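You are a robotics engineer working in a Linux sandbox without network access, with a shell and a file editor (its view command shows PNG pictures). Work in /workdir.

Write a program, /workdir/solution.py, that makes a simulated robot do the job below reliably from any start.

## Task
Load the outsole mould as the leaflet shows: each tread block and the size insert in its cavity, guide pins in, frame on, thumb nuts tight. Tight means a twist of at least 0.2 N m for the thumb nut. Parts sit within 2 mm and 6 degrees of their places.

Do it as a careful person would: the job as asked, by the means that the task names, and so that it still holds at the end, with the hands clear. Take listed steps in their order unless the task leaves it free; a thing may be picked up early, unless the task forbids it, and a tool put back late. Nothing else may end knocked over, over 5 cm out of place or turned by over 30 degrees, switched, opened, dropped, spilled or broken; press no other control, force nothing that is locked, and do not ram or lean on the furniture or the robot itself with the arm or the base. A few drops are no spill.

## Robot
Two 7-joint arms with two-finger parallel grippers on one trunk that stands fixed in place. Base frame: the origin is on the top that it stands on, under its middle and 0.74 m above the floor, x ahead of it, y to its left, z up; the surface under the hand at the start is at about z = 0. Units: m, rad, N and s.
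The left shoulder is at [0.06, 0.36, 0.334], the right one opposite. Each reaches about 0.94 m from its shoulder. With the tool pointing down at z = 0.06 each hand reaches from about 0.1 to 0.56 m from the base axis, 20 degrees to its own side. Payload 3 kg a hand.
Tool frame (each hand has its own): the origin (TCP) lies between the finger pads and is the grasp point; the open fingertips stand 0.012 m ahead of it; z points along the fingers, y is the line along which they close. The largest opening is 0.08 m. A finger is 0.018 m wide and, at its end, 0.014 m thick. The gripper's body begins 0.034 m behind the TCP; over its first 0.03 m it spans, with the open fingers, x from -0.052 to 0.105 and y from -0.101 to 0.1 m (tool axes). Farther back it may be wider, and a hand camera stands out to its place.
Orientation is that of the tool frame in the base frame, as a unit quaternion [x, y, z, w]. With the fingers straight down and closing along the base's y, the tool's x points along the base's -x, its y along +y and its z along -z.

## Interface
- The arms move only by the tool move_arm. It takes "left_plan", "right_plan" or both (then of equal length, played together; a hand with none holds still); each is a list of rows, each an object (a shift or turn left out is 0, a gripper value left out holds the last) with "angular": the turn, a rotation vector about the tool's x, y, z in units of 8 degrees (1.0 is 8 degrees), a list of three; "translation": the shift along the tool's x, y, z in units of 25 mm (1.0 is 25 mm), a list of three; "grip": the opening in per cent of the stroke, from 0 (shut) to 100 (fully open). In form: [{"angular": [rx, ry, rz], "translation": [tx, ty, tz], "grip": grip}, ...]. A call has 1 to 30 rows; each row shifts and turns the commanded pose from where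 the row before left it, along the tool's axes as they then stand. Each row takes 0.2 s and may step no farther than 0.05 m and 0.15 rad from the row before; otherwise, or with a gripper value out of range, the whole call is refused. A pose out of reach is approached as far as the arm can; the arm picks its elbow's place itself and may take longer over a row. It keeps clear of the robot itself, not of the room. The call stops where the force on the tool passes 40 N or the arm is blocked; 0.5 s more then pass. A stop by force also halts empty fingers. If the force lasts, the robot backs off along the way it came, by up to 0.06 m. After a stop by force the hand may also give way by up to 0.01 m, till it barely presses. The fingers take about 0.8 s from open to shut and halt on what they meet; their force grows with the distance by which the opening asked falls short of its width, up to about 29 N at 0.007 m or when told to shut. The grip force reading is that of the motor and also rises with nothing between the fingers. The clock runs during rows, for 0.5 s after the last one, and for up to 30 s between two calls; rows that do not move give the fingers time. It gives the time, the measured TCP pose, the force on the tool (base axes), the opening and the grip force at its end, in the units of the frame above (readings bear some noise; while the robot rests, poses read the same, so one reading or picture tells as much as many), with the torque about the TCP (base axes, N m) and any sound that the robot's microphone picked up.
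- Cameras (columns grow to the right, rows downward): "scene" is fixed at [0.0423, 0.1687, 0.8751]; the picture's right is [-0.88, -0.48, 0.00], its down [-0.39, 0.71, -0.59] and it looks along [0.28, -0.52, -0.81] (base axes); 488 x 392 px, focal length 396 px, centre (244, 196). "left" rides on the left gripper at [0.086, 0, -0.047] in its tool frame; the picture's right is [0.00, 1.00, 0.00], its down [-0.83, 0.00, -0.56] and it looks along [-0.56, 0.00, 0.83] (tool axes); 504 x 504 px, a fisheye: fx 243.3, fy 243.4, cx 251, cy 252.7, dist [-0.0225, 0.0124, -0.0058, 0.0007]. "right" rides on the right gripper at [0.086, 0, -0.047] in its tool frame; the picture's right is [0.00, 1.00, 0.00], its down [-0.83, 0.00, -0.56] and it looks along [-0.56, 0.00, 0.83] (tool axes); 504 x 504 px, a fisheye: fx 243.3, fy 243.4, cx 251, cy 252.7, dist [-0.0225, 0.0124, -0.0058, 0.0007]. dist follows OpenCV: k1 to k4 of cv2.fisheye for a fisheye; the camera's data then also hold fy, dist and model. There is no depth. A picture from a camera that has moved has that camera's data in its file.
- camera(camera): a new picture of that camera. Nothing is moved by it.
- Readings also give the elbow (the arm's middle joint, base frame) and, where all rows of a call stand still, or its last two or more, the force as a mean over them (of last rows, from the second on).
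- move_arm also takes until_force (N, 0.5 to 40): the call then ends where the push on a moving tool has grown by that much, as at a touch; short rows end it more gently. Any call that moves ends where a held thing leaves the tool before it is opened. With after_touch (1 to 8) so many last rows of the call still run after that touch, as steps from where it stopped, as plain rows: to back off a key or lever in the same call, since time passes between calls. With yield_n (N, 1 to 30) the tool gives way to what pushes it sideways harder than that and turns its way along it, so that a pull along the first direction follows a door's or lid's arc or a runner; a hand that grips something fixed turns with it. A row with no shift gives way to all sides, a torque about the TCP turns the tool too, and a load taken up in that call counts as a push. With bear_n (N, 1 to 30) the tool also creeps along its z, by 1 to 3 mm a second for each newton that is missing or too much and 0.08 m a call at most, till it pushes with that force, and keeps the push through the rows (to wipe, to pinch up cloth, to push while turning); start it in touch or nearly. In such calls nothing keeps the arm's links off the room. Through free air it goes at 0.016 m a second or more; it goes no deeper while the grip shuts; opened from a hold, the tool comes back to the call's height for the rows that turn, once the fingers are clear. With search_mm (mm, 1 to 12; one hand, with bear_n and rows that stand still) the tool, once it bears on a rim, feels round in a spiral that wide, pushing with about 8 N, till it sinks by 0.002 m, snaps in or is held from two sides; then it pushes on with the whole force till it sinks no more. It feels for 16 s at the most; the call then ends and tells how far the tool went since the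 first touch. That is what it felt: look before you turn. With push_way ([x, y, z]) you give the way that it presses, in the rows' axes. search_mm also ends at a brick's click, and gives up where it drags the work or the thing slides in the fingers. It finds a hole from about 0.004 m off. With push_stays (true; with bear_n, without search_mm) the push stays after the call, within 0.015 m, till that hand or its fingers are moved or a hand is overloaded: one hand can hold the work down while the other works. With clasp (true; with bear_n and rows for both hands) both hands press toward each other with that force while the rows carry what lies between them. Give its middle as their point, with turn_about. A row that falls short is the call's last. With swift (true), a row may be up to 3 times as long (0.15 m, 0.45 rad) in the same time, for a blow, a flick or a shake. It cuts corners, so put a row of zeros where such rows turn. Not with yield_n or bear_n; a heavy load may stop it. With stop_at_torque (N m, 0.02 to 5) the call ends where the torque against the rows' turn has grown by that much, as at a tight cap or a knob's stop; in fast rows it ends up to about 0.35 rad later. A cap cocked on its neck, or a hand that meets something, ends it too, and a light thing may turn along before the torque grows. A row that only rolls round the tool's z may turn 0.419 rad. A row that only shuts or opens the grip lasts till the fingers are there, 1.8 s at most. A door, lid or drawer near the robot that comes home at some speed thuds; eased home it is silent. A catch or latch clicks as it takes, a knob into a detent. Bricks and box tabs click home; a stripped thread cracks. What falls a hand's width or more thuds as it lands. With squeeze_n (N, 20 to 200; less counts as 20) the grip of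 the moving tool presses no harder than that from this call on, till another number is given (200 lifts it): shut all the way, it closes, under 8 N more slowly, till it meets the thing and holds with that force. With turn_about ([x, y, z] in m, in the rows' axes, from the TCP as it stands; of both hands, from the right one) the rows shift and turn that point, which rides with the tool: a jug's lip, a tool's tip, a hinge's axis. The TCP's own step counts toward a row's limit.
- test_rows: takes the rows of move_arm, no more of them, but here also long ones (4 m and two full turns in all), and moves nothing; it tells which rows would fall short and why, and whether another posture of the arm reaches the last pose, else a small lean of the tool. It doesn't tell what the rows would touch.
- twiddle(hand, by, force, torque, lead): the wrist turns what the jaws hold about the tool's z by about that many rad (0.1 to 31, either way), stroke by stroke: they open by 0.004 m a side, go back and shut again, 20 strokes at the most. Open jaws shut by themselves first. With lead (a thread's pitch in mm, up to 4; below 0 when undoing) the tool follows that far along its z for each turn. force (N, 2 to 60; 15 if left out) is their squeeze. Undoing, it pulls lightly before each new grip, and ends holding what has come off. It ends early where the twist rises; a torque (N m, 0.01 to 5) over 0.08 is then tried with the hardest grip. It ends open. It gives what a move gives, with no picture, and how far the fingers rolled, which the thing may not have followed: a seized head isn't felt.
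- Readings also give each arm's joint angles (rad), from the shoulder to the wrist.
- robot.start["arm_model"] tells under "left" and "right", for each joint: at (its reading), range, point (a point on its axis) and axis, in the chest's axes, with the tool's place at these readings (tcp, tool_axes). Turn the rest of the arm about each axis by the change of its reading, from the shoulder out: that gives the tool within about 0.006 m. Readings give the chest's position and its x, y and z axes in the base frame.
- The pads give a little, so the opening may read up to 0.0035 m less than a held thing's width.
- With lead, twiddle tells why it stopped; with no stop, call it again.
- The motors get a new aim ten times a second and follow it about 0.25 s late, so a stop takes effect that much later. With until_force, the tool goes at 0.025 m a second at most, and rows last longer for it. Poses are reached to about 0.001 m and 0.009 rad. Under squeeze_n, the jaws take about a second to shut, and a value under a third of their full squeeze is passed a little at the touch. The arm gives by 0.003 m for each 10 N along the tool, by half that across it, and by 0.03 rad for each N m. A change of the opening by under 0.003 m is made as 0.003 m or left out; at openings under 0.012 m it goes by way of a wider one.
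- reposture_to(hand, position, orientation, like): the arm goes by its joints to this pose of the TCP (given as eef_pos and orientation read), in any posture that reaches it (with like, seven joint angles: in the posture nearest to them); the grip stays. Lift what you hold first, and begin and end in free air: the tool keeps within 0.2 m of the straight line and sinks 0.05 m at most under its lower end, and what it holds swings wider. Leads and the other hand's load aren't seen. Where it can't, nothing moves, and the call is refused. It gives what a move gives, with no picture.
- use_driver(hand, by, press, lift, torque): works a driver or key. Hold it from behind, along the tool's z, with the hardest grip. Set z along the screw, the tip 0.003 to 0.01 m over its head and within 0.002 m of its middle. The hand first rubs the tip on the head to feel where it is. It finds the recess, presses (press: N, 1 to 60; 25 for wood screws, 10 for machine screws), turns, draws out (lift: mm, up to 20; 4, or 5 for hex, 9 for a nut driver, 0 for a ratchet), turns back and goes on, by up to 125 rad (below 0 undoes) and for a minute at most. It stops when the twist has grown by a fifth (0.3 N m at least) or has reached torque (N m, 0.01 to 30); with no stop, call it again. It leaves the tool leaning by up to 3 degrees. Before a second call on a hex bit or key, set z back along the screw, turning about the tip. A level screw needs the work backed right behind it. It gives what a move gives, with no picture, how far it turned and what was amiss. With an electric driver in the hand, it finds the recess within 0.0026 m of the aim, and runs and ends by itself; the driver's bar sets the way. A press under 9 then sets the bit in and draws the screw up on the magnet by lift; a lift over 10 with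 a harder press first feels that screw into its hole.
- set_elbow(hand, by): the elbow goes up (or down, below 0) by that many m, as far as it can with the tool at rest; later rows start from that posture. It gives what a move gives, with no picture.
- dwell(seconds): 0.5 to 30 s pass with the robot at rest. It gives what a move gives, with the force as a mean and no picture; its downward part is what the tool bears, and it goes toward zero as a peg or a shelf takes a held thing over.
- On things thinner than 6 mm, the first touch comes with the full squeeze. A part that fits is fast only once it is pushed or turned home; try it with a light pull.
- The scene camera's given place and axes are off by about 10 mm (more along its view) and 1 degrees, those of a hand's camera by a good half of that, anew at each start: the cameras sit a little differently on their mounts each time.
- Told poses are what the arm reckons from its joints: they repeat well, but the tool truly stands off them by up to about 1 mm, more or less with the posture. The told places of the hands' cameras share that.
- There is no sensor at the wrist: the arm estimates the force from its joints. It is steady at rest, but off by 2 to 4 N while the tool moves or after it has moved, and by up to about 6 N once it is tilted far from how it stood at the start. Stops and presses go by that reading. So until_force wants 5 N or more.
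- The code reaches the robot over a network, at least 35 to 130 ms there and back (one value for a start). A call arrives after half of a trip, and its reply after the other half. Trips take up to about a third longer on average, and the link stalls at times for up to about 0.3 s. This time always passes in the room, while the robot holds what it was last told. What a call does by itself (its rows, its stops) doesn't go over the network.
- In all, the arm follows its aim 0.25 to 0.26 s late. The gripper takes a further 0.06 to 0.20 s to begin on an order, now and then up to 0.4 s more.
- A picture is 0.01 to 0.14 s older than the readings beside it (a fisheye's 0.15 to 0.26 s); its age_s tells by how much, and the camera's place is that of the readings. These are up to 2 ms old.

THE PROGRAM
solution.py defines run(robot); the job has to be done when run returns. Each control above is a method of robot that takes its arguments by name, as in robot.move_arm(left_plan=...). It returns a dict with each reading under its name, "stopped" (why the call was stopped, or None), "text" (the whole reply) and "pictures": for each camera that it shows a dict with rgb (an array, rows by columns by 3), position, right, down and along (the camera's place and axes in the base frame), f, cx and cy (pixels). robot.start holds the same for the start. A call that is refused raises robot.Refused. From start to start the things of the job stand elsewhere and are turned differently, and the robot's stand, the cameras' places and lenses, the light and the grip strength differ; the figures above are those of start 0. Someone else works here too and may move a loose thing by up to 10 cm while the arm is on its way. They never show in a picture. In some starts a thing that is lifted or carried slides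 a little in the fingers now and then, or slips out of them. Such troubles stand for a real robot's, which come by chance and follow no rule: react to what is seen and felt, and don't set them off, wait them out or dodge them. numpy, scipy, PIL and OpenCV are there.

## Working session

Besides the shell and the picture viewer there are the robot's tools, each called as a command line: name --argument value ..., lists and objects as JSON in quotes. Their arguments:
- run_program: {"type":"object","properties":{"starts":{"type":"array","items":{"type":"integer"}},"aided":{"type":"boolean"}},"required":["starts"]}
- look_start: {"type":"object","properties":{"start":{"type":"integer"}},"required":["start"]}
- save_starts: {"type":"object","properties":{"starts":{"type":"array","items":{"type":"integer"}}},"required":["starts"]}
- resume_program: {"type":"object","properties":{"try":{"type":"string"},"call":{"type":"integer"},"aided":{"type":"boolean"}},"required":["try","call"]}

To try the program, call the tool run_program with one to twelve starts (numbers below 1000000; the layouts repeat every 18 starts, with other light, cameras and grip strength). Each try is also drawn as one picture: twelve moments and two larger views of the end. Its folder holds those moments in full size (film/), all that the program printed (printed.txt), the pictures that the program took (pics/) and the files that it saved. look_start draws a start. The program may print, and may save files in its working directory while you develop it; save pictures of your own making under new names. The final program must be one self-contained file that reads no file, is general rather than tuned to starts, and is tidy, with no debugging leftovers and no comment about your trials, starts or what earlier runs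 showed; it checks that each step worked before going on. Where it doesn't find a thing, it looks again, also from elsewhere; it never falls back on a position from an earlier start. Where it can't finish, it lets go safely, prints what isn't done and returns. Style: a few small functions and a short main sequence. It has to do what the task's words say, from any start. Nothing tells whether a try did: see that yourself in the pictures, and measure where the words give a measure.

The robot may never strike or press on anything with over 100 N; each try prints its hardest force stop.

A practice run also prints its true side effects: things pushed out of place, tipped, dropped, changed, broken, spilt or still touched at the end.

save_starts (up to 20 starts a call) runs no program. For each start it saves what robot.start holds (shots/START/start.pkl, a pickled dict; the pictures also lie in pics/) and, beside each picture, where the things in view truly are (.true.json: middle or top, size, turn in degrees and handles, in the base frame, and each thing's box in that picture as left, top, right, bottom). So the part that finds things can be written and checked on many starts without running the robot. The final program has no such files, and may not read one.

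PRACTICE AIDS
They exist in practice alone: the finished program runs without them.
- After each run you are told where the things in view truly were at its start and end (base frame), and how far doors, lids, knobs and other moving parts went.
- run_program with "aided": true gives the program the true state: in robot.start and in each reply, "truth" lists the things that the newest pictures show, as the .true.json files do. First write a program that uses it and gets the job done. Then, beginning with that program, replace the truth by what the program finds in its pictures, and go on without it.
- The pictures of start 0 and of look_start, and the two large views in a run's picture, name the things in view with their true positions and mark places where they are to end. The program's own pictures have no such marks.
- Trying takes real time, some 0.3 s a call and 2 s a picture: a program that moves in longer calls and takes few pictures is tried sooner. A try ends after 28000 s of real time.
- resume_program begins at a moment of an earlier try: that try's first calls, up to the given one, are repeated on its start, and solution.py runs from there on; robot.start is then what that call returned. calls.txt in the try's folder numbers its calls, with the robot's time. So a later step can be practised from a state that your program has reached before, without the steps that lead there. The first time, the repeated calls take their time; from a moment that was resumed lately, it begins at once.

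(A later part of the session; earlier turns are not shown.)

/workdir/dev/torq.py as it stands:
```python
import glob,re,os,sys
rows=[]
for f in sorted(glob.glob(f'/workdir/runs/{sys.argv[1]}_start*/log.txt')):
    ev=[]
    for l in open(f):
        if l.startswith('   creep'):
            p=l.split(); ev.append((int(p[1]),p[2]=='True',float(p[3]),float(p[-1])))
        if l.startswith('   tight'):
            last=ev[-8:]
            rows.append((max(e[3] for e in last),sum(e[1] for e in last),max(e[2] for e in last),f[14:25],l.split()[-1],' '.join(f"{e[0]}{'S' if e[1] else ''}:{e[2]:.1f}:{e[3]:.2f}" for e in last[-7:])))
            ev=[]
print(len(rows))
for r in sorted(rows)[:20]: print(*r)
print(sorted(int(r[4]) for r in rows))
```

```bash
cd /workdir; sed -n '/^far heel block call/,$p' runs/038_start121/log.txt | cut -c1-140 | head -24; echo ...; sed -n '/^heel guide pin call/,$p' runs/038_start124/log.txt | cut -c1-140 | head -70; python3 dev/torq.py 038 | head -8
```

```text
far heel block call 73 t 196
   direct far heel block left tilt 12 12 slant 0 0 width 10 0.5 0.7 0.6 
   confirm far heel block 0.85 [0.5 -0.2 -0.1 | 0.0 -0.0 0.3] TRUE [-0.7 -0.1  0.1] yaw 0 tilt 0
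   grip 9.1 of 10.0 [-0.1 -0.5 -0.4 | -0.0 0.2 0.3]
   mould 0.86 [0.0 0.4 0.5 | 0.0 -0.0 0.1]
   down 3.5 [0.9 -0.3 3.5 | -0.1 0.0 0.0] [-0.9  0.5  2.6] TRUE [-0.3 -0.1 -0.4] yaw -0 tilt 1
   down 9.1 [-2.5 -0.5 9.1 | -0.1 0.3 0.2] [0.  0.2 1.1] TRUE [-0.3  2.9  5.6] yaw -0 tilt 2
   down 9.5 [3.0 -0.2 9.5 | -0.0 0.0 0.2] [-0.2  1.   1.2] TRUE [-0.3 -3.1  5.6] yaw -0 tilt 1
   down 3.4 [0.4 -1.9 3.4 | -0.0 0.0 0.2] [-1.  -0.7  1.3] TRUE [-2.3 -0.1 -0.4] yaw -0 tilt 1
   down 6.0 [1.2 1.0 6.0 | -0.2 0.2 0.3] [-1.9  0.4  1.9] TRUE [ 0.7 -1.1  2.6] yaw -0 tilt 1
   down 9.0 [-4.6 -0.1 9.0 | -0.0 0.0 0.2] [-1.1 -0.4  1.6] TRUE [-0.3  4.9  5.6] yaw -0 tilt 1
   down 9.6 [6.2 -0.2 9.6 | -0.0 0.0 0.2] [-1.3  0.6  1.4] TRUE [-0.3 -6.1  5.6] yaw -0 tilt 1
far heel block: it does not go in
   SLIP at [ 10. -42. 107.] call 108
far heel block call 108 t 249
   noticed far heel block 0.76 [ -51. -186.   10.] TRUE [0.3 0.6 0. ] yaw -0 tilt 0
   relay far heel block right tilt 44 44 slant 0 0 width 11 2.4 1.3 0.5 
   confirm far heel block 0.37 [0.6 1.6 0.0 | 0.0 -0.0 13.6] TRUE [-0.7 -1.  -0. ] yaw -14 tilt 0
far heel block: it is not where it was seen
far heel block call 116 t 282
   examined far heel block 0.64 slant 1 [ -50.3 -185.4    8.3] 3 TRUE [-0.1  1.2  1.7] yaw -0 tilt 0 call 126
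   relay far heel block right tilt 44 44 slant 1 0 width 12 2.4 1.2 0.5 
   confirm far heel block 0.33 [0.5 0.2 0.0 | -0.0 -0.0 0.7] TRUE [-0.6  1.  -0.2] yaw -1 tilt 0
far heel block: it is not where it was seen
...
heel guide pin call 378 t 649
   direct heel guide pin right tilt 0 0 slant 0 0 width 10 0.0 0.3 0.3 
   confirm heel guide pin 0.84 [-0.1 0.8 0.0 | 0.0 0.0 -0.0] TRUE [ 0.8 -0.5  0.5] yaw -0 tilt 0
   grip 9.4 of 10.0 [-0.2 -0.2 -0.1 | -0.0 0.0 -0.1]
   SLIP at [-291.  223.  115.] call 389
heel guide pin: it slipped out of the right hand
heel guide pin call 389 t 670
   examined heel guide pin 0.42 slant 90 [-279.1  255.7    5. ] 3 TRUE [ 3.5 -1.7  0. ] yaw 101 tilt 90 call 397
   relay heel guide pin right tilt 15 15 slant 90 90 width 34 3.9 1.2 0.3 
   confirm heel guide pin 0.52 [0.0 -5.7 0.2 | -1.1 -0.0 -0.0] TRUE [-1.3  0.5  0. ] yaw 101 tilt 90
heel guide pin: it is not where it was seen
heel guide pin call 400 t 697
   examined heel guide pin 0.41 slant 90 [-278.2  259.7    5. ] 3 TRUE [-0.5 -0.8  0. ] yaw 85 tilt 90 call 408
   relay heel guide pin right tilt 15 28 slant 90 90 width 45 3.1 0.6 1.0 
   confirm heel guide pin 0.59 [-0.0 3.2 -0.1 | -0.1 -0.0 -0.0] TRUE [ 2.8 -1.4  0. ] yaw -96 tilt 90
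heel guide pin: the fingers have no room there
heel guide pin call 412 t 724
   relay heel guide pin right tilt 15 15 slant 90 90 width 45 1.8 0.7 0.3 
   confirm heel guide pin 0.52 [-0.0 5.5 4.5 | -0.4 0.0 -0.0] TRUE [ 7.5 -6.9 -0. ] yaw -91 tilt 90
heel guide pin: it is not where it was seen
heel guide pin call 414 t 734
   examined heel guide pin 0.50 slant 90 [-278.   258.8    5. ] 3 TRUE [ 0.5 -0.6  0. ] yaw 92 tilt 90 call 422
   relay heel guide pin right tilt 15 15 slant 90 90 width 45 1.8 0.6 0.3 
   confirm heel guide pin 0.71 [-0.0 5.5 3.1 | -2.2 0.1 -0.0] TRUE [ 5.7 -5.3  0. ] yaw -91 tilt 90
heel guide pin: it is not where it was seen
heel guide pin call 425 t 768
   examined heel guide pin 0.42 slant 90 [-277.9  259.9    5. ] 3 TRUE [-0.7 -0.5  0. ] yaw 87 tilt 90 call 433
   relay heel guide pin right tilt 0 14 slant 90 90 width 45 3.0 0.7 0.3 
   confirm heel guide pin 0.58 [0.0 5.9 1.2 | 1.7 -0.0 -0.0] TRUE [ 4.2 -2.7 -0. ] yaw 94 tilt 90
heel guide pin: it is not where it was seen
heel guide pin call 436 t 795
   examined heel guide pin 0.44 slant 90 [-278.2  259.2    5. ] 3 TRUE [ 0.  -0.8  0. ] yaw 87 tilt 90 call 444
   relay heel guide pin right tilt 0 68 slant 90 90 width 45 3.0 0.9 1.5 
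   confirm heel guide pin 0.57 [0.0 4.8 -4.4 | -1.7 -0.0 0.0] TRUE [ 4.4 -6.2 -0. ] yaw -83 tilt 90
heel guide pin: it is not where it was seen
heel guide pin call 447 t 820
   examined heel guide pin 0.36 slant 90 [-278.   259.7    5. ] 3 TRUE [-0.4 -0.6  0. ] yaw 84 tilt 90 call 455
   spots [[-278, 259]] call 471
   examined heel guide pin 0.52 slant 90 [-277.   258.6    5. ] 3 TRUE [0.7 0.4 0. ] yaw 88 tilt 90 call 481
   relay heel guide pin right tilt 15 15 slant 90 90 width 45 1.8 0.6 0.3 
   confirm heel guide pin 0.73 [0.0 5.2 0.7 | 0.6 -0.0 -0.0] TRUE [ 5.3 -1.5  0. ] yaw 89 tilt 90
heel guide pin: it is not where it was seen
heel guide pin call 486 t 904
   examined heel guide pin 0.33 slant 90 [-277.4  260.6    5. ] 3 TRUE [-1.3 -0.   0. ] yaw 97 tilt 90 call 494
   spots [[-280, 261]] call 510
   examined heel guide pin 0.62 slant 90 [-278.7  258.7    5. ] 3 TRUE [ 0.6 -1.3  0. ] yaw 89 tilt 90 call 520
   relay heel guide pin right tilt 15 15 slant 90 90 width 45 1.8 0.6 0.3 
   confirm heel guide pin 0.70 [0.0 6.5 3.3 | -0.0 0.0 0.0] TRUE [ 6.1 -6.2  0. ] yaw -87 tilt 90
heel guide pin: it is not where it was seen
heel guide pin call 525 t 991
   examined heel guide pin 0.34 slant 90 [-277.7  259.9    5. ] 3 TRUE [-0.7 -0.3  0. ] yaw 85 tilt 90 call 533
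   spots [[-278, 258]] call 549
   examined heel guide pin 0.61 slant 90 [-277.6  258.4    5. ] 3 TRUE [ 0.8 -0.2  0. ] yaw 90 tilt 90 call 559
   relay heel guide pin right tilt 15 15 slant 90 90 width 45 1.8 0.6 0.3 
   confirm heel guide pin 0.77 [0.1 3.2 1.1 | 0.6 -0.0 0.0] TRUE [ 3.4 -2.   0. ] yaw 90 tilt 90
   grip 44.1 of 45.5 [-0.2 -0.5 -0.6 | 0.1 0.0 -0.0]
heel guide pin call 572 t 1086
   examined heel guide pin 0.41 slant 90 [-240.2  125.5    5. ] 3 TRUE [-1.3 -0.8  0. ] yaw 91 tilt 90 call 579
   relay heel guide pin right tilt 0 0 slant 90 90 width 10 3.0 0.3 0.3 
   confirm heel guide pin 0.52 [0.0 2.5 1.2 | -0.9 -0.0 -0.0] TRUE [ 1.8 -0.2 -0. ] yaw -89 tilt 90
   grip 9.0 of 10.0 [-0.0 0.5 -0.4 | 0.2 0.0 0.2]
   SLIP at [-228.  123.   88.] call 585
heel guide pin: it slipped out of the right hand
heel guide pin call 585 t 1119
   examined heel guide pin 0.53 slant 90 [-220.8  113.9    5. ] 3 TRUE [ 0.3 -0.4  0. ] yaw 90 tilt 90 call 591
   relay heel guide pin right tilt 22 68 slant 90 0 width 10 -0.3 0.5 0.8 
   confirm heel guide pin 0.42 [-0.0 -2.6 0.3 | -0.1 0.0 0.0] TRUE [-2.2  0.1 -0. ] yaw -82 tilt 90
   grip 9.0 of 10.0 [0.4 -0.1 -0.9 | -0.2 -0.0 -0.1]
heel guide pin call 603 t 1167
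   direct heel guide pin right tilt 0 0 slant 0 0 width 10 0.0 0.3 0.3 
20
0.12 4 -1.1 038_start12 2340 45S:-1.2:0.12 15:-1.1:-0.12 30S:-1.9:0.05 15:-1.1:-0.18 30S:-1.9:-0.17 15:-1.1:-0.02 30S:-1.9:-0.06
0.13 2 0.7 038_start12 2235 30:0.0:-0.08 45S:0.0:0.03 15:-0.4:0.01 30:-1.7:-0.05 45S:-1.3:0.02 15:0.7:0.13 15:0.7:0.07
0.3 1 0.8 038_start29 2265 15:0.0:0.02 30:0.8:0.19 15:-0.7:0.06 30:-1.1:0.30 45:0.0:0.05 15:-0.7:-0.06 30S:-1.1:0.03
0.35 0 1.5 038_start29 2250 45:0.0:0.15 15:0.4:0.27 30:1.5:0.22 15:-1.1:0.29 30:0.0:0.35 15:-1.5:0.16 30:0.0:0.20
0.36 2 1.8 038_start12 2265 15:0.0:0.35 30:0.2:0.36 45:1.8:0.26 15:-0.4:0.03 30S:-1.8:-0.07 15:-0.2:0.07 30S:-1.6:0.03
0.39 1 1.2 038_start12 2265 60:0.0:0.25 75:1.2:0.39 15:-1.3:-0.04 30:-0.7:0.36 45:0.0:0.08 15:-1.2:-0.08 30S:-1.4:0.12
0.39 2 0.8 038_start12 2250 135:0.0:0.23 15:0.0:0.19 30:0.8:0.39 15:-0.8:-0.16 30S:-1.6:0.17 15:-0.8:-0.07 30S:-1.9:0.13
```

```bash
cd /workdir; cat src/g_handling.py; sed -n '/^PIN_STANDS/,$p' src/b_parts.py
```

```text
# ---------------------------------------------------------------- planning how to hold and move a part

TILTS = (0, 15, -12, 28, -22, 38, 48)
TOPPLE = 30


class Hold(NamedTuple):
    """A way to grip a part: the tool's pose in the part's frame, the width gripped and how poor a way it is.

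    Where shutting the fingers draws the part over, `outcome` is the hold that this ends in."""
    tool: np.ndarray
    width: float
    cost: float
    outcome: tuple = None


def hand_pose(point, yaw, tilt):
    """The tool at a point, fingers down but for a tilt about the closing line (camera up when above 0)."""
    return shift(*point) @ turn(Z, yaw) @ DOWN @ turn(Y, tilt)


def touching(T, point):
    """The tool turned as at T with the lowest spot of its shut fingertips on a point."""
    tips = apply(T, FINGERTIPS)
    return shift(*point - tips[tips[:, 2] < tips[:, 2].min() + 1.5 * MM].mean(0)) @ T


def hold_on(part, floor, yaw, tilt, aside=0.0):
    """A grip from the top, with the fingertips above a floor and aside by a share of the way to the part's end."""
    points = np.vstack([part.solid.corners, part.solid.points])
    x, y, _ = (points[points[:, 2] > floor] @ turn(Z, yaw)[:3, :3]).T
    along = (x.min() + x.max()) / 2 + aside * (np.ptp(x) / 2 - 2 * MM)
    waist, y = np.ptp(y[abs(x - along) < 4 * MM]), y[abs(x - along) < 9 * MM]
    dip = 5 * MM * np.cos(np.radians(tilt)) + 9 * MM * np.sin(np.radians(abs(tilt)))
    T = turn(Z, yaw) @ hand_pose((along, (y.min() + y.max()) / 2, floor + dip), 0, tilt) @ shift(z=-7 * MM)
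    cost = 0.3 * (np.ptp(y) > np.ptp(x) + MM) + 0.6 * (yaw % 90 > 0) + abs(tilt) / 25
    return Hold(T, np.ptp(y), cost + abs(aside) * (9 - 8 * waist / np.ptp(y)))


def holds(part, yaw_step=90):
    """The ways to grip a part from its top, best first; only square ones serve to put it in its place."""
    ways = itertools.product(part.yaws(yaw_step), TILTS)
    return sorted((hold_on(part, part.floor, *way) for way in ways), key=lambda hold: hold.cost)


def cramped_holds(part, rng, count=12000):
    """A sample of grips for a tight corner: near the part's end, or begun off centre with the fingers wide open."""
    ways = zip(rng.choice((part.floor, 3 * MM), count), rng.uniform(0, 360 * (not part.round), count),
               rng.uniform(-28, 60, count), rng.choice((0, 0, 0.5, -0.5, 0.8, -0.8, 1, -1), count))
    return [Hold(hold.tool @ shift(y=by), hold.width + 2 * abs(by), hold.cost + abs(by) / 0.02, hold)
            for hold in (hold_on(part, *way) for way in ways) if hold.width < STROKE - SPREAD
            for by in np.array([0, -0.5, 0.5]) * (STROKE - SPREAD - hold.width)]


def alike(part, T):
    """The poses that are as good as T."""
    return [T @ turn(Z, yaw) for yaw in range(0, 360, 20 if part.round and upright(T) else 360)]


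class Reach(NamedTuple):
    """A way to a part: its cost, the part's pose, and the tool's pose and the posture where the approach begins."""
    cost: float = np.inf
    at: np.ndarray = None
    hover: np.ndarray = None
    posture: np.ndarray = None
    sweep: float = 0


def cheapest(*ways):
    return min(ways, key=lambda way: way[0])


def lead_ins(arm, near):
    """Straight ways down to a pose and their costs: along the fingers, from off the robot's feet, from any side."""
    feet = 0, arm.chain.foot, arm.other.chain.foot
    outward = unit(min((near[:3, 3] * (X + Y) - foot for foot in feet), key=np.linalg.norm))
    yield 0, [near @ shift(z=-0.05), near]
    yield 0.3, [shift(*0.045 * outward + 0.02 * Z) @ near, near]
    for aside in raised(circle(0.08, corners=8), 0.03):
        yield 1, [shift(*share * aside) @ near for share in (1, 0.5, 0)]


def reach(cell, arm, part, hold, poses):
    """The best way for an arm to hold a part at one of the poses."""
    best = Reach()
    for at in poses:
        T = at @ hold.tool
        room = cell.clearance(T, hold.width + SPREAD, part)
        if room > 0.5 * MM and np.isfinite(arm.posture_for([T, shift(z=LIFT) @ T])[0]):
            for extra, way in lead_ins(arm, shift(z=LIFT) @ T):
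                cost, q = arm.posture_for(way + [T])
                best = cheapest(best, Reach(cost + extra + 0.6 * MM / room, at, way[0], q))
                if cost < 1 + 10 * extra:
                    break
    return best


def turning(cell, arm, part, hold):
    """The best way for an arm to hold a nut on its stud with room to turn it to and fro."""
    poses = [cell.mould @ part.place @ turn(Z, -yaw) for yaw in range(0, 720, 15)]
    free = 2 * [cell.clearance(at @ hold.tool, hold.width + SPREAD, part) > 0.5 * MM
                and np.isfinite(arm.posture_for([at @ hold.tool])[0]) for at in poses[:24]]
    best = Reach()
    for steps in (12, 9, 6, 3):
        for first in range(0, 24, 1 + steps // 6):
            if all(free[first:first + steps + 1]) and 4 / steps < best.cost:
                near = shift(z=LIFT) @ poses[first] @ hold.tool
                stroke = [at @ hold.tool for at in poses[first:first + steps:2] + [poses[first + steps]]]
                cost, q = arm.posture_for([near @ shift(z=-0.05), near] + stroke)
                best = cheapest(best, Reach(cost + 4 / steps, poses[first], near @ shift(z=-0.05), q, 15 * steps))
    return best


def finishes(cell, part):
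    """The arms and holds that can set a part in its place, cheapest first: cost, arm, hold, reach."""
    ways, goals = [], alike(part, cell.mould @ part.place)
    for hold, arm in itertools.product(holds(part), cell.arms):
        if hold.cost < min([way[0] for way in ways], default=np.inf) + (0 if part in cell.nuts else 1):
            end = turning(cell, arm, part, hold) if part in cell.nuts else reach(cell, arm, part, hold, goals)
            ways.append((hold.cost + end.cost, arm, hold, end))
    return sorted((way for way in ways if np.isfinite(way[0])), key=lambda way: way[0])


def direct_plan(cell, part, start, ways, limit):
    """The best plan under a cost limit that takes a part from a pose to its place: cost, arm, hold, both reaches."""
    best = (limit,)
    for cost, arm, hold, end in ways:
        if cost + 0.4 < best[0]:
            begin = reach(cell, arm, part, hold, alike(part, start))
            best = cheapest(best, (cost + begin.cost + 0.2 * (arm is not cell.active), arm, hold, begin, end))
    return best[1:]


def set_down(part, tool):
    """The most upright pose in which a part, held with the tool at a pose in its frame, can be left at the origin."""
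    poses = DOWN @ turn(Y, np.arange(-28, 69 if part.colour == "steel" else 61)) @ inv(tool)
    T = poses[poses[:, 2, 2].argmax()]
    if part.colour == "steel" and slant(T) > 4:
        T = poses[abs(poses[:, 2, 2]).argmin()]
    hand = (hand_balls(T @ tool, 0) @ [0, 0, 1, -1]).min()
    return shift(*-apply(T, part.solid.centre) * [1, 1, 0] - min(part.solid.lowest(T), hand - 3.5 * MM) * Z) @ T


def odd_holds(part, at, cramped):
    """The ways to grip a part that is not upright; the cheap ones let it be turned far toward upright."""
    axis, core, points, found = at[:3, 2], apply(at, part.core), apply(at, part.solid.points), []
    highest = points[:, 2].max() - 5 * MM if cramped else core[2] - 2 * MM
    step, rises, asides = (10, (0, 4, 8, 13, 19), (0, 8, -8)) if cramped else (30, (0, 4, 8), (0,))
    for yaw, tilt, rise, aside in itertools.product(range(0, 360, step), (-25, -22, -15, 0, 15, 30, 45), rises, asides):
        T = hand_pose(core, np.degrees(np.arctan2(axis[1], axis[0])) + yaw, tilt) @ shift(aside * MM, 0, -3 * MM)
        tips = (hand_balls(T, 0) @ [0, 0, 1, -1])[:16].min()
        raise_by = max(points[:, 2].min() + 0.6 * MM - tips, 0) + rise * MM
        T = shift(z=raise_by) @ T
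        x, y, z = apply(inv(T), points).T
        between = (abs(x) < 9 * MM) & (z < 12 * MM)
        if between.any() and tips + raise_by < highest and np.ptp(y[between]) < STROKE - SPREAD:
            x, y, z = x[between], y[between], z[between]
            tool = inv(at) @ T @ shift(y=(y.min() + y.max()) / 2)
            gain = (slant(at) - slant(set_down(part, tool))) / min(slant(at), 80)
            skew = abs(np.sin(np.radians(2 * yaw))) * np.hypot(*axis[:2])
            cost = 3 * (1 - gain) + skew + abs(tilt) / 200 + rise / 6
            cost = cost / 3 + abs(aside) / 8 + squint(x, y, z) / (2 * MM) if cramped else cost
            found.append(Hold(tool, np.ptp(y), cost))
    return found


def squint(x, y, z):
    """How far the spots at which two pads would touch some points (in the tool's axes) are from facing each other."""
    one, other = (np.column_stack([x, z])[abs(y - side) < 1 * MM] for side in (y.min(), y.max()))
    return np.linalg.norm(one[:, None] - other, axis=-1).min()


def grips(cell, part, at, cramped=False):
    """The ways to lift a part from a pose, however it then sits in the fingers, best first: hold, turnover."""
    if upright(at):
        found = [(hold, np.eye(4)) for hold in (cramped_holds(part, cell.rng) if cramped else holds(part, 15))]
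    else:
        found = [(hold, over) for over in part.turnovers for hold in odd_holds(part, at @ over, cramped)]
    return sorted(found, key=lambda grip: grip[0].cost)


def pickups(cell, part, at, options):
    """The arms and those of the grips that can lift a part from a pose, cheapest first: cost, arm, hold, reach."""
    ways = []
    for (hold, over), arm in itertools.product(options, cell.arms):
        if hold.cost < min([way[0] for way in ways], default=np.inf) + 0.6:
            begin = reach(cell, arm, part, hold, alike(part, at @ over))
            ways += [(hold.cost + begin.cost, arm, hold, begin)] * bool(np.isfinite(begin.cost))
    return sorted(ways, key=lambda way: way[0])


def free_spots(cell, part):
    """Places on the table with room round them, away from where the part lies but on its way to the mould."""
    spots = apply(cell.mould, MM * np.array([(u, v, 10) for u in range(-360, 370, 30) for v in range(-150, 200, 30)]))
    pieces = cell.pieces() + NEIGHBOURS.placed(cell.mould)
    pieces += [] if cell.frame.pose is None else FRAME.placed(cell.frame.pose)
    room = np.array([piece_gaps(pieces, np.append(spot, 0)[None]).min() for spot in spots])
    for T in cell.arms[0].shunned + cell.arms[1].shunned:
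        room = np.minimum(room, np.linalg.norm(spots - T[:3, 3], axis=1))
    goal = apply(cell.mould, part.place[:3, 3])
    way = np.linalg.norm(spots - part.middle, axis=1) + np.linalg.norm(spots - goal, axis=1) - 4 * room.clip(0, 0.08)
    return [spots[i] * [1, 1, 0] for i in np.argsort(way) if room[i] > 0.045]


def landings(cell, part, arm, hold, limit):
    """The reaches under a cost limit by which an arm can set a held part down on a free spot."""
    lying = set_down(part, hold.tool)
    for spot, yaw in itertools.product(free_spots(cell, part)[:60], range(0, 360, 45)):
        end = reach(cell, arm, part, hold, [shift(*spot) @ turn(Z, yaw) @ lying])
        if end.cost < limit:
            yield end


def relay_plan(cell, part, ways, cramped):
    """A plan that moves a part to a free spot, if possible a handy one for its next move: arm, hold, both reaches."""
    starts = pickups(cell, part, part.pose, grips(cell, part, part.pose, cramped))[:6]
    for slack, (_, arm, hold, begin) in itertools.product((1.2, 2.5, np.inf), starts):
        lying = set_down(part, (hold.outcome or hold).tool)
        further = grips(cell, part, lying)[:6] if slant(lying) > TOPPLE else []
        for end in landings(cell, part, arm, hold.outcome or hold, slack + 0.5):
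            if further:
                handy = any(way[3].cost < slack for way in pickups(cell, part, end.at, further))
            else:
                handy = not ways or direct_plan(cell, part, level(end.at), ways, ways[0][0] + slack + 0.2)
            if handy or slack == np.inf:
                return arm, hold, begin, end
    return ()
PIN_STANDS = [shift(-0.292, 0.2232, 0.004) @ turn(Z, 180), shift(0.292, 0.2232, 0.004)]
PIN_MOUTHS = [T @ shift(z=14 * MM) for T in PIN_STANDS] + [shift(x * MM, y * MM, PLATE_TOP) for x, y in PIN_HOLES]
STAND = Solid([layers(oblong(110, 36, (-32, 0)), -4, 14)], spacing=3)
FITTINGS = Solid([layers(circle(4.5, stud, 8), 20, 37) for stud in STUDS]
                 + [layers(oblong(110, 36, (x, 223.2)), 0, 18) for x in (-260, 260)]
                 + [layers(oblong(13, 140, (x, 166)), 0, 12) for x in (-90, 90)],
                 [(circle(5.5, stand[:2, 3] / MM, 12), 18, 1) for stand in PIN_STANDS], spacing=3)
LEAFLET = Solid([np.array([raised(oblong(420, 193), 0), raised(oblong(420, 4, (0, 50)), 265)])], spacing=5)
NEIGHBOURS = Solid([layers(np.array([(b, c), (b, d), (a, d), (a, c)]), -100, height) for a, b, c, d, height in (
    (408, 460, -12, 102, 163), (418, 450, -23, 113, 163), (398, 462, -182, -84, 26), (408, 452, -166, -103, 78),
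    (470, 800, -150, 250, 140), (560, 1100, 240, 470, 270), (-440, -390, -72, 100, 42), (-434, -396, 60, 100, 74),
    (-470, -378, 135, 220, 50), (-800, -460, -100, 250, 110), (-1100, -520, 240, 470, 270),
    (-2000, 2000, 455, 1000, 2000))], spacing=1000)
LOOKOUTS = np.array([(-0.3, 0.26, 0), (-0.26, -0.06, 0), (0, -0.12, 0), (0, 0.13, 0), (0.25, -0.06, 0), (0.3, 0.26, 0)])

DOWN = turn(Y, 180)
MAST = [(turn(Z, yaw), (0.047, 0.0195, 0.08)) for yaw in (0, 45, 90, 135)] + [
    (shift(-0.04, 0, 0.09), (0.105, 0.026, 0.012)),
    (shift(-0.008, 0, 0.1) @ turn(Y, -13) @ shift(z=0.45), (0.024, 0.02, 0.45))]
TABLE, CLUTTER = (shift(z=-0.5), (2, 2, 0.5)), (shift(z=-0.45), (2, 2, 0.5))
STROKE, SPREAD, LIFT, TOUCH = 0.08, 0.01, 0.025, 11
BODY_MARGIN, FINGER_MARGIN, MAST_MARGIN = 0.036, 0.008, 0.006
FINGERTIPS = raised(oblong(0.018, 0.028), 0.012)


class Part:
    """A loose thing: its shape, its place in the mould and where it was last seen.

    To be put in its place it is gripped with the fingertips above the height `floor` (in mm, like the place)."""

    def __init__(self, name, colour, solid, place, floor, bulk=None, round=False):
        self.name, self.colour, self.solid, self.bulk, self.round = name, colour, solid, bulk or solid, round
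        self.place, self.floor = shift(*np.multiply(place, MM)), floor * MM
        self.core = max(solid.boxes, key=lambda box: box[1].prod())[0][:3, 3]
        self.top = solid.corners[:, 2].max()
        self.turnovers, self.sides = [np.eye(4)], [np.eye(4)]
        self.pose, self.last, self.turned, self.done, self.stuck = None, None, 0, False, False

    @property
    def middle(self):
        return self.last if self.pose is None else apply(self.pose, self.solid.centre)

    def yaws(self, step):
        """The turns about its own axis that make a difference, in steps of degrees."""
        return range(0, 360, 360 if self.round else step)

    def lose(self, near=None):
        """Forget the part's pose but for a hint of where to look."""
        self.last = self.middle if near is None else near
        self.pose, self.done = None, False


def cavity_part(name, colour, outline):
    middle = np.mean(outline, 0)
    body, lug = inset(outline - middle, 0.4), oblong(16, 10, bevel=2)
    if colour == "brass":
        insert = Part(name, colour, Solid([layers(body, 0, 16, (1, 2))]), (*middle, 14), 8)
        insert.sides.append(shift(z=insert.top) @ DOWN)
        return insert
    return Part(name, colour, Solid([layers(body, 0, 10, (2, 3.6)), layers(lug, 10, 20)]), (*middle, 14), 11.5)


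def guide_pin(name, hole):
    solid = Solid([layers(circle(5, corners=16), 0, 45, (1.5, 3.5), (1.5, 3.5))])
    pin = Part(name, "steel", solid, (*hole, 3.5), 24, round=True)
    pin.core = 35 * MM * Z
    pin.turnovers.append(shift(z=pin.top) @ DOWN)
    return pin


def thumb_nut(name, stud):
    bore = circle(4.3, corners=12)
    solid = Solid([layers(circle(8), 0, 7), layers(circle(13.1), 7, 18)], [(bore, 18, 1), (bore, 0, -1)])
    return Part(name, "brass", solid, (*stud, 28), 7, round=True)
```

```bash
cd /workdir; sed -n '/^heel guide pin call 603/,$p' runs/038_start124/log.txt | cut -c1-140 | head -60; echo; sed -n '/^far heel block call 116/,$p' runs/038_start121/log.txt | grep "confirm\|relay\|direct\|exam\|reach\|no way\|room" | cut -c1-120 | head -50
```

```text
heel guide pin call 603 t 1167
   direct heel guide pin right tilt 0 0 slant 0 0 width 10 0.0 0.3 0.3 
   confirm heel guide pin 0.80 [-1.2 0.8 -0.0 | -0.0 0.0 0.0] TRUE [-1.  -0.1  0.5] yaw 39 tilt 0
   grip 9.4 of 10.0 [0.1 0.0 -0.0 | -0.1 -0.1 0.1]
   SLIP at [-240.    0.  110.] call 611
heel guide pin: it slipped out of the right hand
heel guide pin call 611 t 1184
   examined heel guide pin -0.30 slant 0 [-214.6    1.6   42.5] 3 TRUE none call 617
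   spots [[-244, 3]] call 632
   examined heel guide pin 0.22 slant 0 [-239.9    3.1   22.5] 3 TRUE [ 0.2 -0.4  0.5] yaw -87 tilt 0 call 639
   spots [[386, -140], [388, -100], [-318, -193], [386, 84], [386, 4], [224, -203]] call 639
   REFUSED 641 reposture_to it found no way there; nothing moved
   REFUSED 643 reposture_to it found no way there; nothing moved
   REFUSED 645 reposture_to it found no way there; nothing moved
   REFUSED 647 reposture_to it found no way there; nothing moved
   REFUSED 649 reposture_to it found no way there; nothing moved
   REFUSED 651 reposture_to it found no way there; nothing moved
   REFUSED 653 reposture_to it found no way there; nothing moved
   REFUSED 654 reposture_to it found no way there; nothing moved
   REFUSED 656 reposture_to it found no way there; nothing moved
   REFUSED 658 reposture_to it found no way there; nothing moved
   REFUSED 660 reposture_to it found no way there; nothing moved
   REFUSED 662 reposture_to it found no way there; nothing moved
   REFUSED 664 reposture_to it found no way there; nothing moved
   REFUSED 666 reposture_to it found no way there; nothing moved
   REFUSED 667 reposture_to it found no way there; nothing moved
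   REFUSED 669 reposture_to it found no way there; nothing moved
   REFUSED 671 reposture_to it found no way there; nothing moved
   REFUSED 673 reposture_to it found no way there; nothing moved
   REFUSED 675 reposture_to it found no way there; nothing moved
   REFUSED 677 reposture_to it found no way there; nothing moved
   REFUSED 679 reposture_to it found no way there; nothing moved
   examined heel guide pin 0.08 slant 90 [-343.3 -196.5    5. ] 3 TRUE none call 692
   examined heel guide pin 0.03 slant 90 [390.6 113.9   5. ] 3 TRUE none call 703
   examined heel guide pin 0.01 slant 27 [-296.4  212.1   33. ] 3 TRUE none call 712
   examined heel guide pin 0.00 slant 90 [-266.9  -27.     5. ] 3 TRUE none call 719
   examined heel guide pin -0.30 slant 90 [   2.7 -147.8   29. ] 3 TRUE none call 725
   examined heel guide pin 0.00 slant 0 [ 32.7 125.1  42.5] 3 TRUE none call 732
   examined heel guide pin 0.00 slant 0 [272.7 -76.4  22.5] 3 TRUE none call 742
   examined heel guide pin -0.15 slant 0 [293.5 226.1  42.5] 3 TRUE [ -3.1   0.9 -15.5] yaw 86 tilt 0 call 752
heel guide pin: it is not to be seen
heel guide pin call 752 t 1478
   spots [[-245, 5]] call 767
   examined heel guide pin 0.21 slant 0 [-240.1    2.4   22.5] 3 TRUE [ 0.8 -0.6  0.5] yaw -86 tilt 0 call 774
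   spots [[388, -142], [388, -102], [386, 86], [386, 4], [-319, -189], [-94, -201]] call 774
   REFUSED 776 reposture_to it found no way there; nothing moved
   REFUSED 778 reposture_to it found no way there; nothing moved
   REFUSED 780 reposture_to it found no way there; nothing moved
   REFUSED 782 reposture_to it found no way there; nothing moved
   REFUSED 784 reposture_to it found no way there; nothing moved
   REFUSED 786 reposture_to it found no way there; nothing moved
   REFUSED 787 reposture_to it found no way there; nothing moved
   REFUSED 789 reposture_to it found no way there; nothing moved
   REFUSED 791 reposture_to it found no way there; nothing moved
   REFUSED 793 reposture_to it found no way there; nothing moved
   REFUSED 795 reposture_to it found no way there; nothing moved
   REFUSED 797 reposture_to it found no way there; nothing moved
   REFUSED 799 reposture_to it found no way there; nothing moved
   REFUSED 802 reposture_to it found no way there; nothing moved
   REFUSED 803 reposture_to it found no way there; nothing moved

   examined far heel block 0.64 slant 1 [ -50.3 -185.4    8.3] 3 TRUE [-0.1  1.2  1.7] yaw -0 tilt 0 call 126
   relay far heel block right tilt 44 44 slant 1 0 width 12 2.4 1.2 0.5 
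   confirm far heel block 0.33 [0.5 0.2 0.0 | -0.0 -0.0 0.7] TRUE [-0.6  1.  -0.2] yaw -1 tilt 0
   relay far heel block right tilt 46 46 slant 0 0 width 10 2.4 1.1 0.7 
   confirm far heel block 0.41 [-0.4 -0.0 0.0 | -0.0 0.0 -2.2] TRUE [-0.6  1.  -0. ] yaw -0 tilt 0
   examined far heel block 0.68 slant 1 [ -51.  -185.     9.1] 3 TRUE [-0.5  0.5  0.9] yaw 0 tilt 0 call 164
   relay far heel block left tilt 46 45 slant 1 0 width 11 2.4 1.1 0.8 
   confirm toe block 0.58 [0.5 1.9 0.1 | 1.2 -0.1 -179.8] TRUE [-1.2 -3.6 -0.3] yaw -180 tilt 0
   relay far heel block left tilt 45 45 slant 0 0 width 11 2.4 1.1 0.8 
   confirm far heel block 0.41 [-1.5 -7.6 0.0 | 0.0 0.0 103.3] TRUE [ 1.2  7.1 -0. ] yaw -101 tilt 0
   relay far heel block left tilt 44 44 slant 0 0 width 11 2.4 1.3 0.8 
   confirm far heel block 0.44 [2.2 -6.5 -0.0 | -0.0 0.0 98.6] TRUE [-3.5  7.   0. ] yaw -100 tilt 0
   examined far heel block 0.59 slant 1 [ -51.5 -184.7   10.3] 3 TRUE [-0.8  0.  -0.3] yaw 1 tilt 0 call 225
   relay far heel block left tilt 46 46 slant 1 0 width 11 2.4 1.1 0.9 
   confirm far heel block 0.42 [-0.5 0.1 -0.0 | -0.0 -0.0 -0.5] TRUE [-0.4 -0.1 -0.2] yaw 2 tilt 0
   relay far heel block left tilt 45 45 slant 0 0 width 12 3.2 1.1 0.8 
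   confirm far heel block 0.54 [-1.1 0.4 0.0 | 0.0 -0.0 -1.3] TRUE [ 0.2  0.6 -0. ] yaw -2 tilt 0
   relay far heel block right tilt 41 41 slant 0 0 width 13 3.2 1.5 0.4 
   confirm far heel block 0.37 [2.7 2.9 -0.0 | 0.0 -0.0 101.0] TRUE [-4.5 -4.   0. ] yaw -101 tilt 0
   examined far heel block 0.65 slant 0 [ -50.9 -185.1    8.8] 3 TRUE [-0.4  0.6  1.2] yaw -0 tilt 0 call 268
   relay far heel block right tilt 48 48 slant 0 0 width 70 3.9 0.8 0.6 
   confirm far heel block 0.42 [0.3 0.6 -0.0 | -0.0 0.0 -0.4] TRUE [-0.7  0.1 -0.1] yaw 0 tilt 0
   examined far heel block 0.67 slant 1 [ -77.  -194.3    8.8] 3 TRUE [-0.2  0.5  1.2] yaw 0 tilt 0 call 292
   relay far heel block right tilt 48 48 slant 1 0 width 13 2.5 1.0 0.4 
   confirm far heel block 0.56 [-0.1 -0.5 0.0 | -0.0 0.0 1.3] TRUE [-0.3  1.1 -0.3] yaw -1 tilt 0
   examined far heel block 0.66 slant 1 [ -76.6 -194.7    8.5] 3 TRUE [0.2 0.9 1.5] yaw -1 tilt 0 call 308
   relay far heel block right tilt 47 48 slant 1 0 width 13 2.5 3.1 0.4 
   confirm far heel block 0.60 [0.3 0.8 -0.1 | -0.6 0.4 -1.3] TRUE [ 0.2 -0.  -0.2] yaw 1 tilt 0
   examined far heel block 0.62 slant 2 [ -76.4 -194.7    8.4] 3 TRUE [0.1 1.1 1.6] yaw -1 tilt 0 call 324
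   relay far heel block left tilt 49 50 slant 2 0 width 10 3.2 1.5 0.7 
   confirm far heel block 0.55 [0.4 0.3 -0.0 | -0.0 -0.0 -1.2] TRUE [-0.2  0.6 -0.7] yaw 0 tilt 0
   examined far heel block 0.70 slant 1 [ -77.2 -194.6    9.6] 3 TRUE [0.1 0.3 0.4] yaw -0 tilt 0 call 343
   relay far heel block left tilt 54 55 slant 1 0 width 13 2.8 1.8 0.9 
   confirm far heel block 0.65 [0.6 -0.1 -0.1 | -0.0 0.0 -0.1] TRUE [-0.5  0.2 -0.3] yaw 0 tilt 0
   examined far heel block 0.64 slant 1 [ -77.3 -193.9    9.9] 3 TRUE [-0.6  0.2  0.1] yaw -0 tilt 0 call 359
   relay far heel block right tilt 46 47 slant 1 0 width 14 3.4 1.2 1.2 
   confirm far heel block 0.65 [-1.0 0.6 -0.0 | 0.0 0.0 0.2] TRUE [ 0.5 -0.  -0.4] yaw -0 tilt 0
   relay far heel block right tilt 48 48 slant 0 0 width 13 2.5 4.3 0.5 
   confirm far heel block 0.57 [-0.5 0.7 -0.0 | -0.0 0.0 -0.6] TRUE [-0.2  0.2  0. ] yaw 1 tilt 0
   relay far heel block right tilt 48 48 slant 0 0 width 13 2.5 5.7 0.4 
   confirm far heel block 0.66 [0.6 0.7 -0.1 | 0.0 0.0 0.2] TRUE [-0.7  0.3  0.1] yaw -0 tilt 0
   examined far heel block 0.66 slant 1 [ -77.  -194.4    8.9] 3 TRUE [-0.1  0.5  1.1] yaw -1 tilt 0 call 408
   relay far heel block right tilt 48 48 slant 1 0 width 13 2.5 6.9 0.4 
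   confirm far heel block 0.63 [0.3 -0.3 -0.1 | -0.0 0.0 -0.4] TRUE [-0.4  0.7 -0.2] yaw -0 tilt 0
   examined far heel block 0.66 slant 1 [ -76.6 -194.5    9.1] 3 TRUE [-0.   0.9  0.9] yaw -0 tilt 0 call 423
   relay far heel block right tilt 48 48 slant 1 0 width 13 2.5 8.2 0.4 
   confirm far heel block 0.60 [0.1 -0.2 -0.1 | -0.0 0.0 -0.2] TRUE [-0.2  1.  -0.2] yaw -0 tilt 0
   examined far heel block 0.61 slant 2 [ -76.8 -194.4    9. ] 3 TRUE [-0.1  0.7  1. ] yaw -0 tilt 0 call 439
   relay far heel block right tilt 47 48 slant 2 0 width 13 2.5 9.8 0.4 
   confirm far heel block 0.61 [0.4 -0.5 -0.1 | -0.0 0.0 -0.1] TRUE [-0.7  1.1 -0.5] yaw -0 tilt 0
```

```bash
cd /workdir; ls; wc -l src/*
```

```text
build.sh
dev
final_037.py
pics
runs
shots
solution.py
src
src_026
src_028
src_031
src_032
src_033b
src_036
src_037
start0
truth.py
v
   186 src/a_geometry.py
   108 src/b_parts.py
   290 src/c_vision.py
   374 src/d_arms.py
   206 src/e_cell.py
   192 src/f_search.py
   229 src/g_handling.py
   226 src/h_moves.py
   148 src/i_frame.py
    14 src/y_debug.py
   128 src/z_main.py
  2101 total
```

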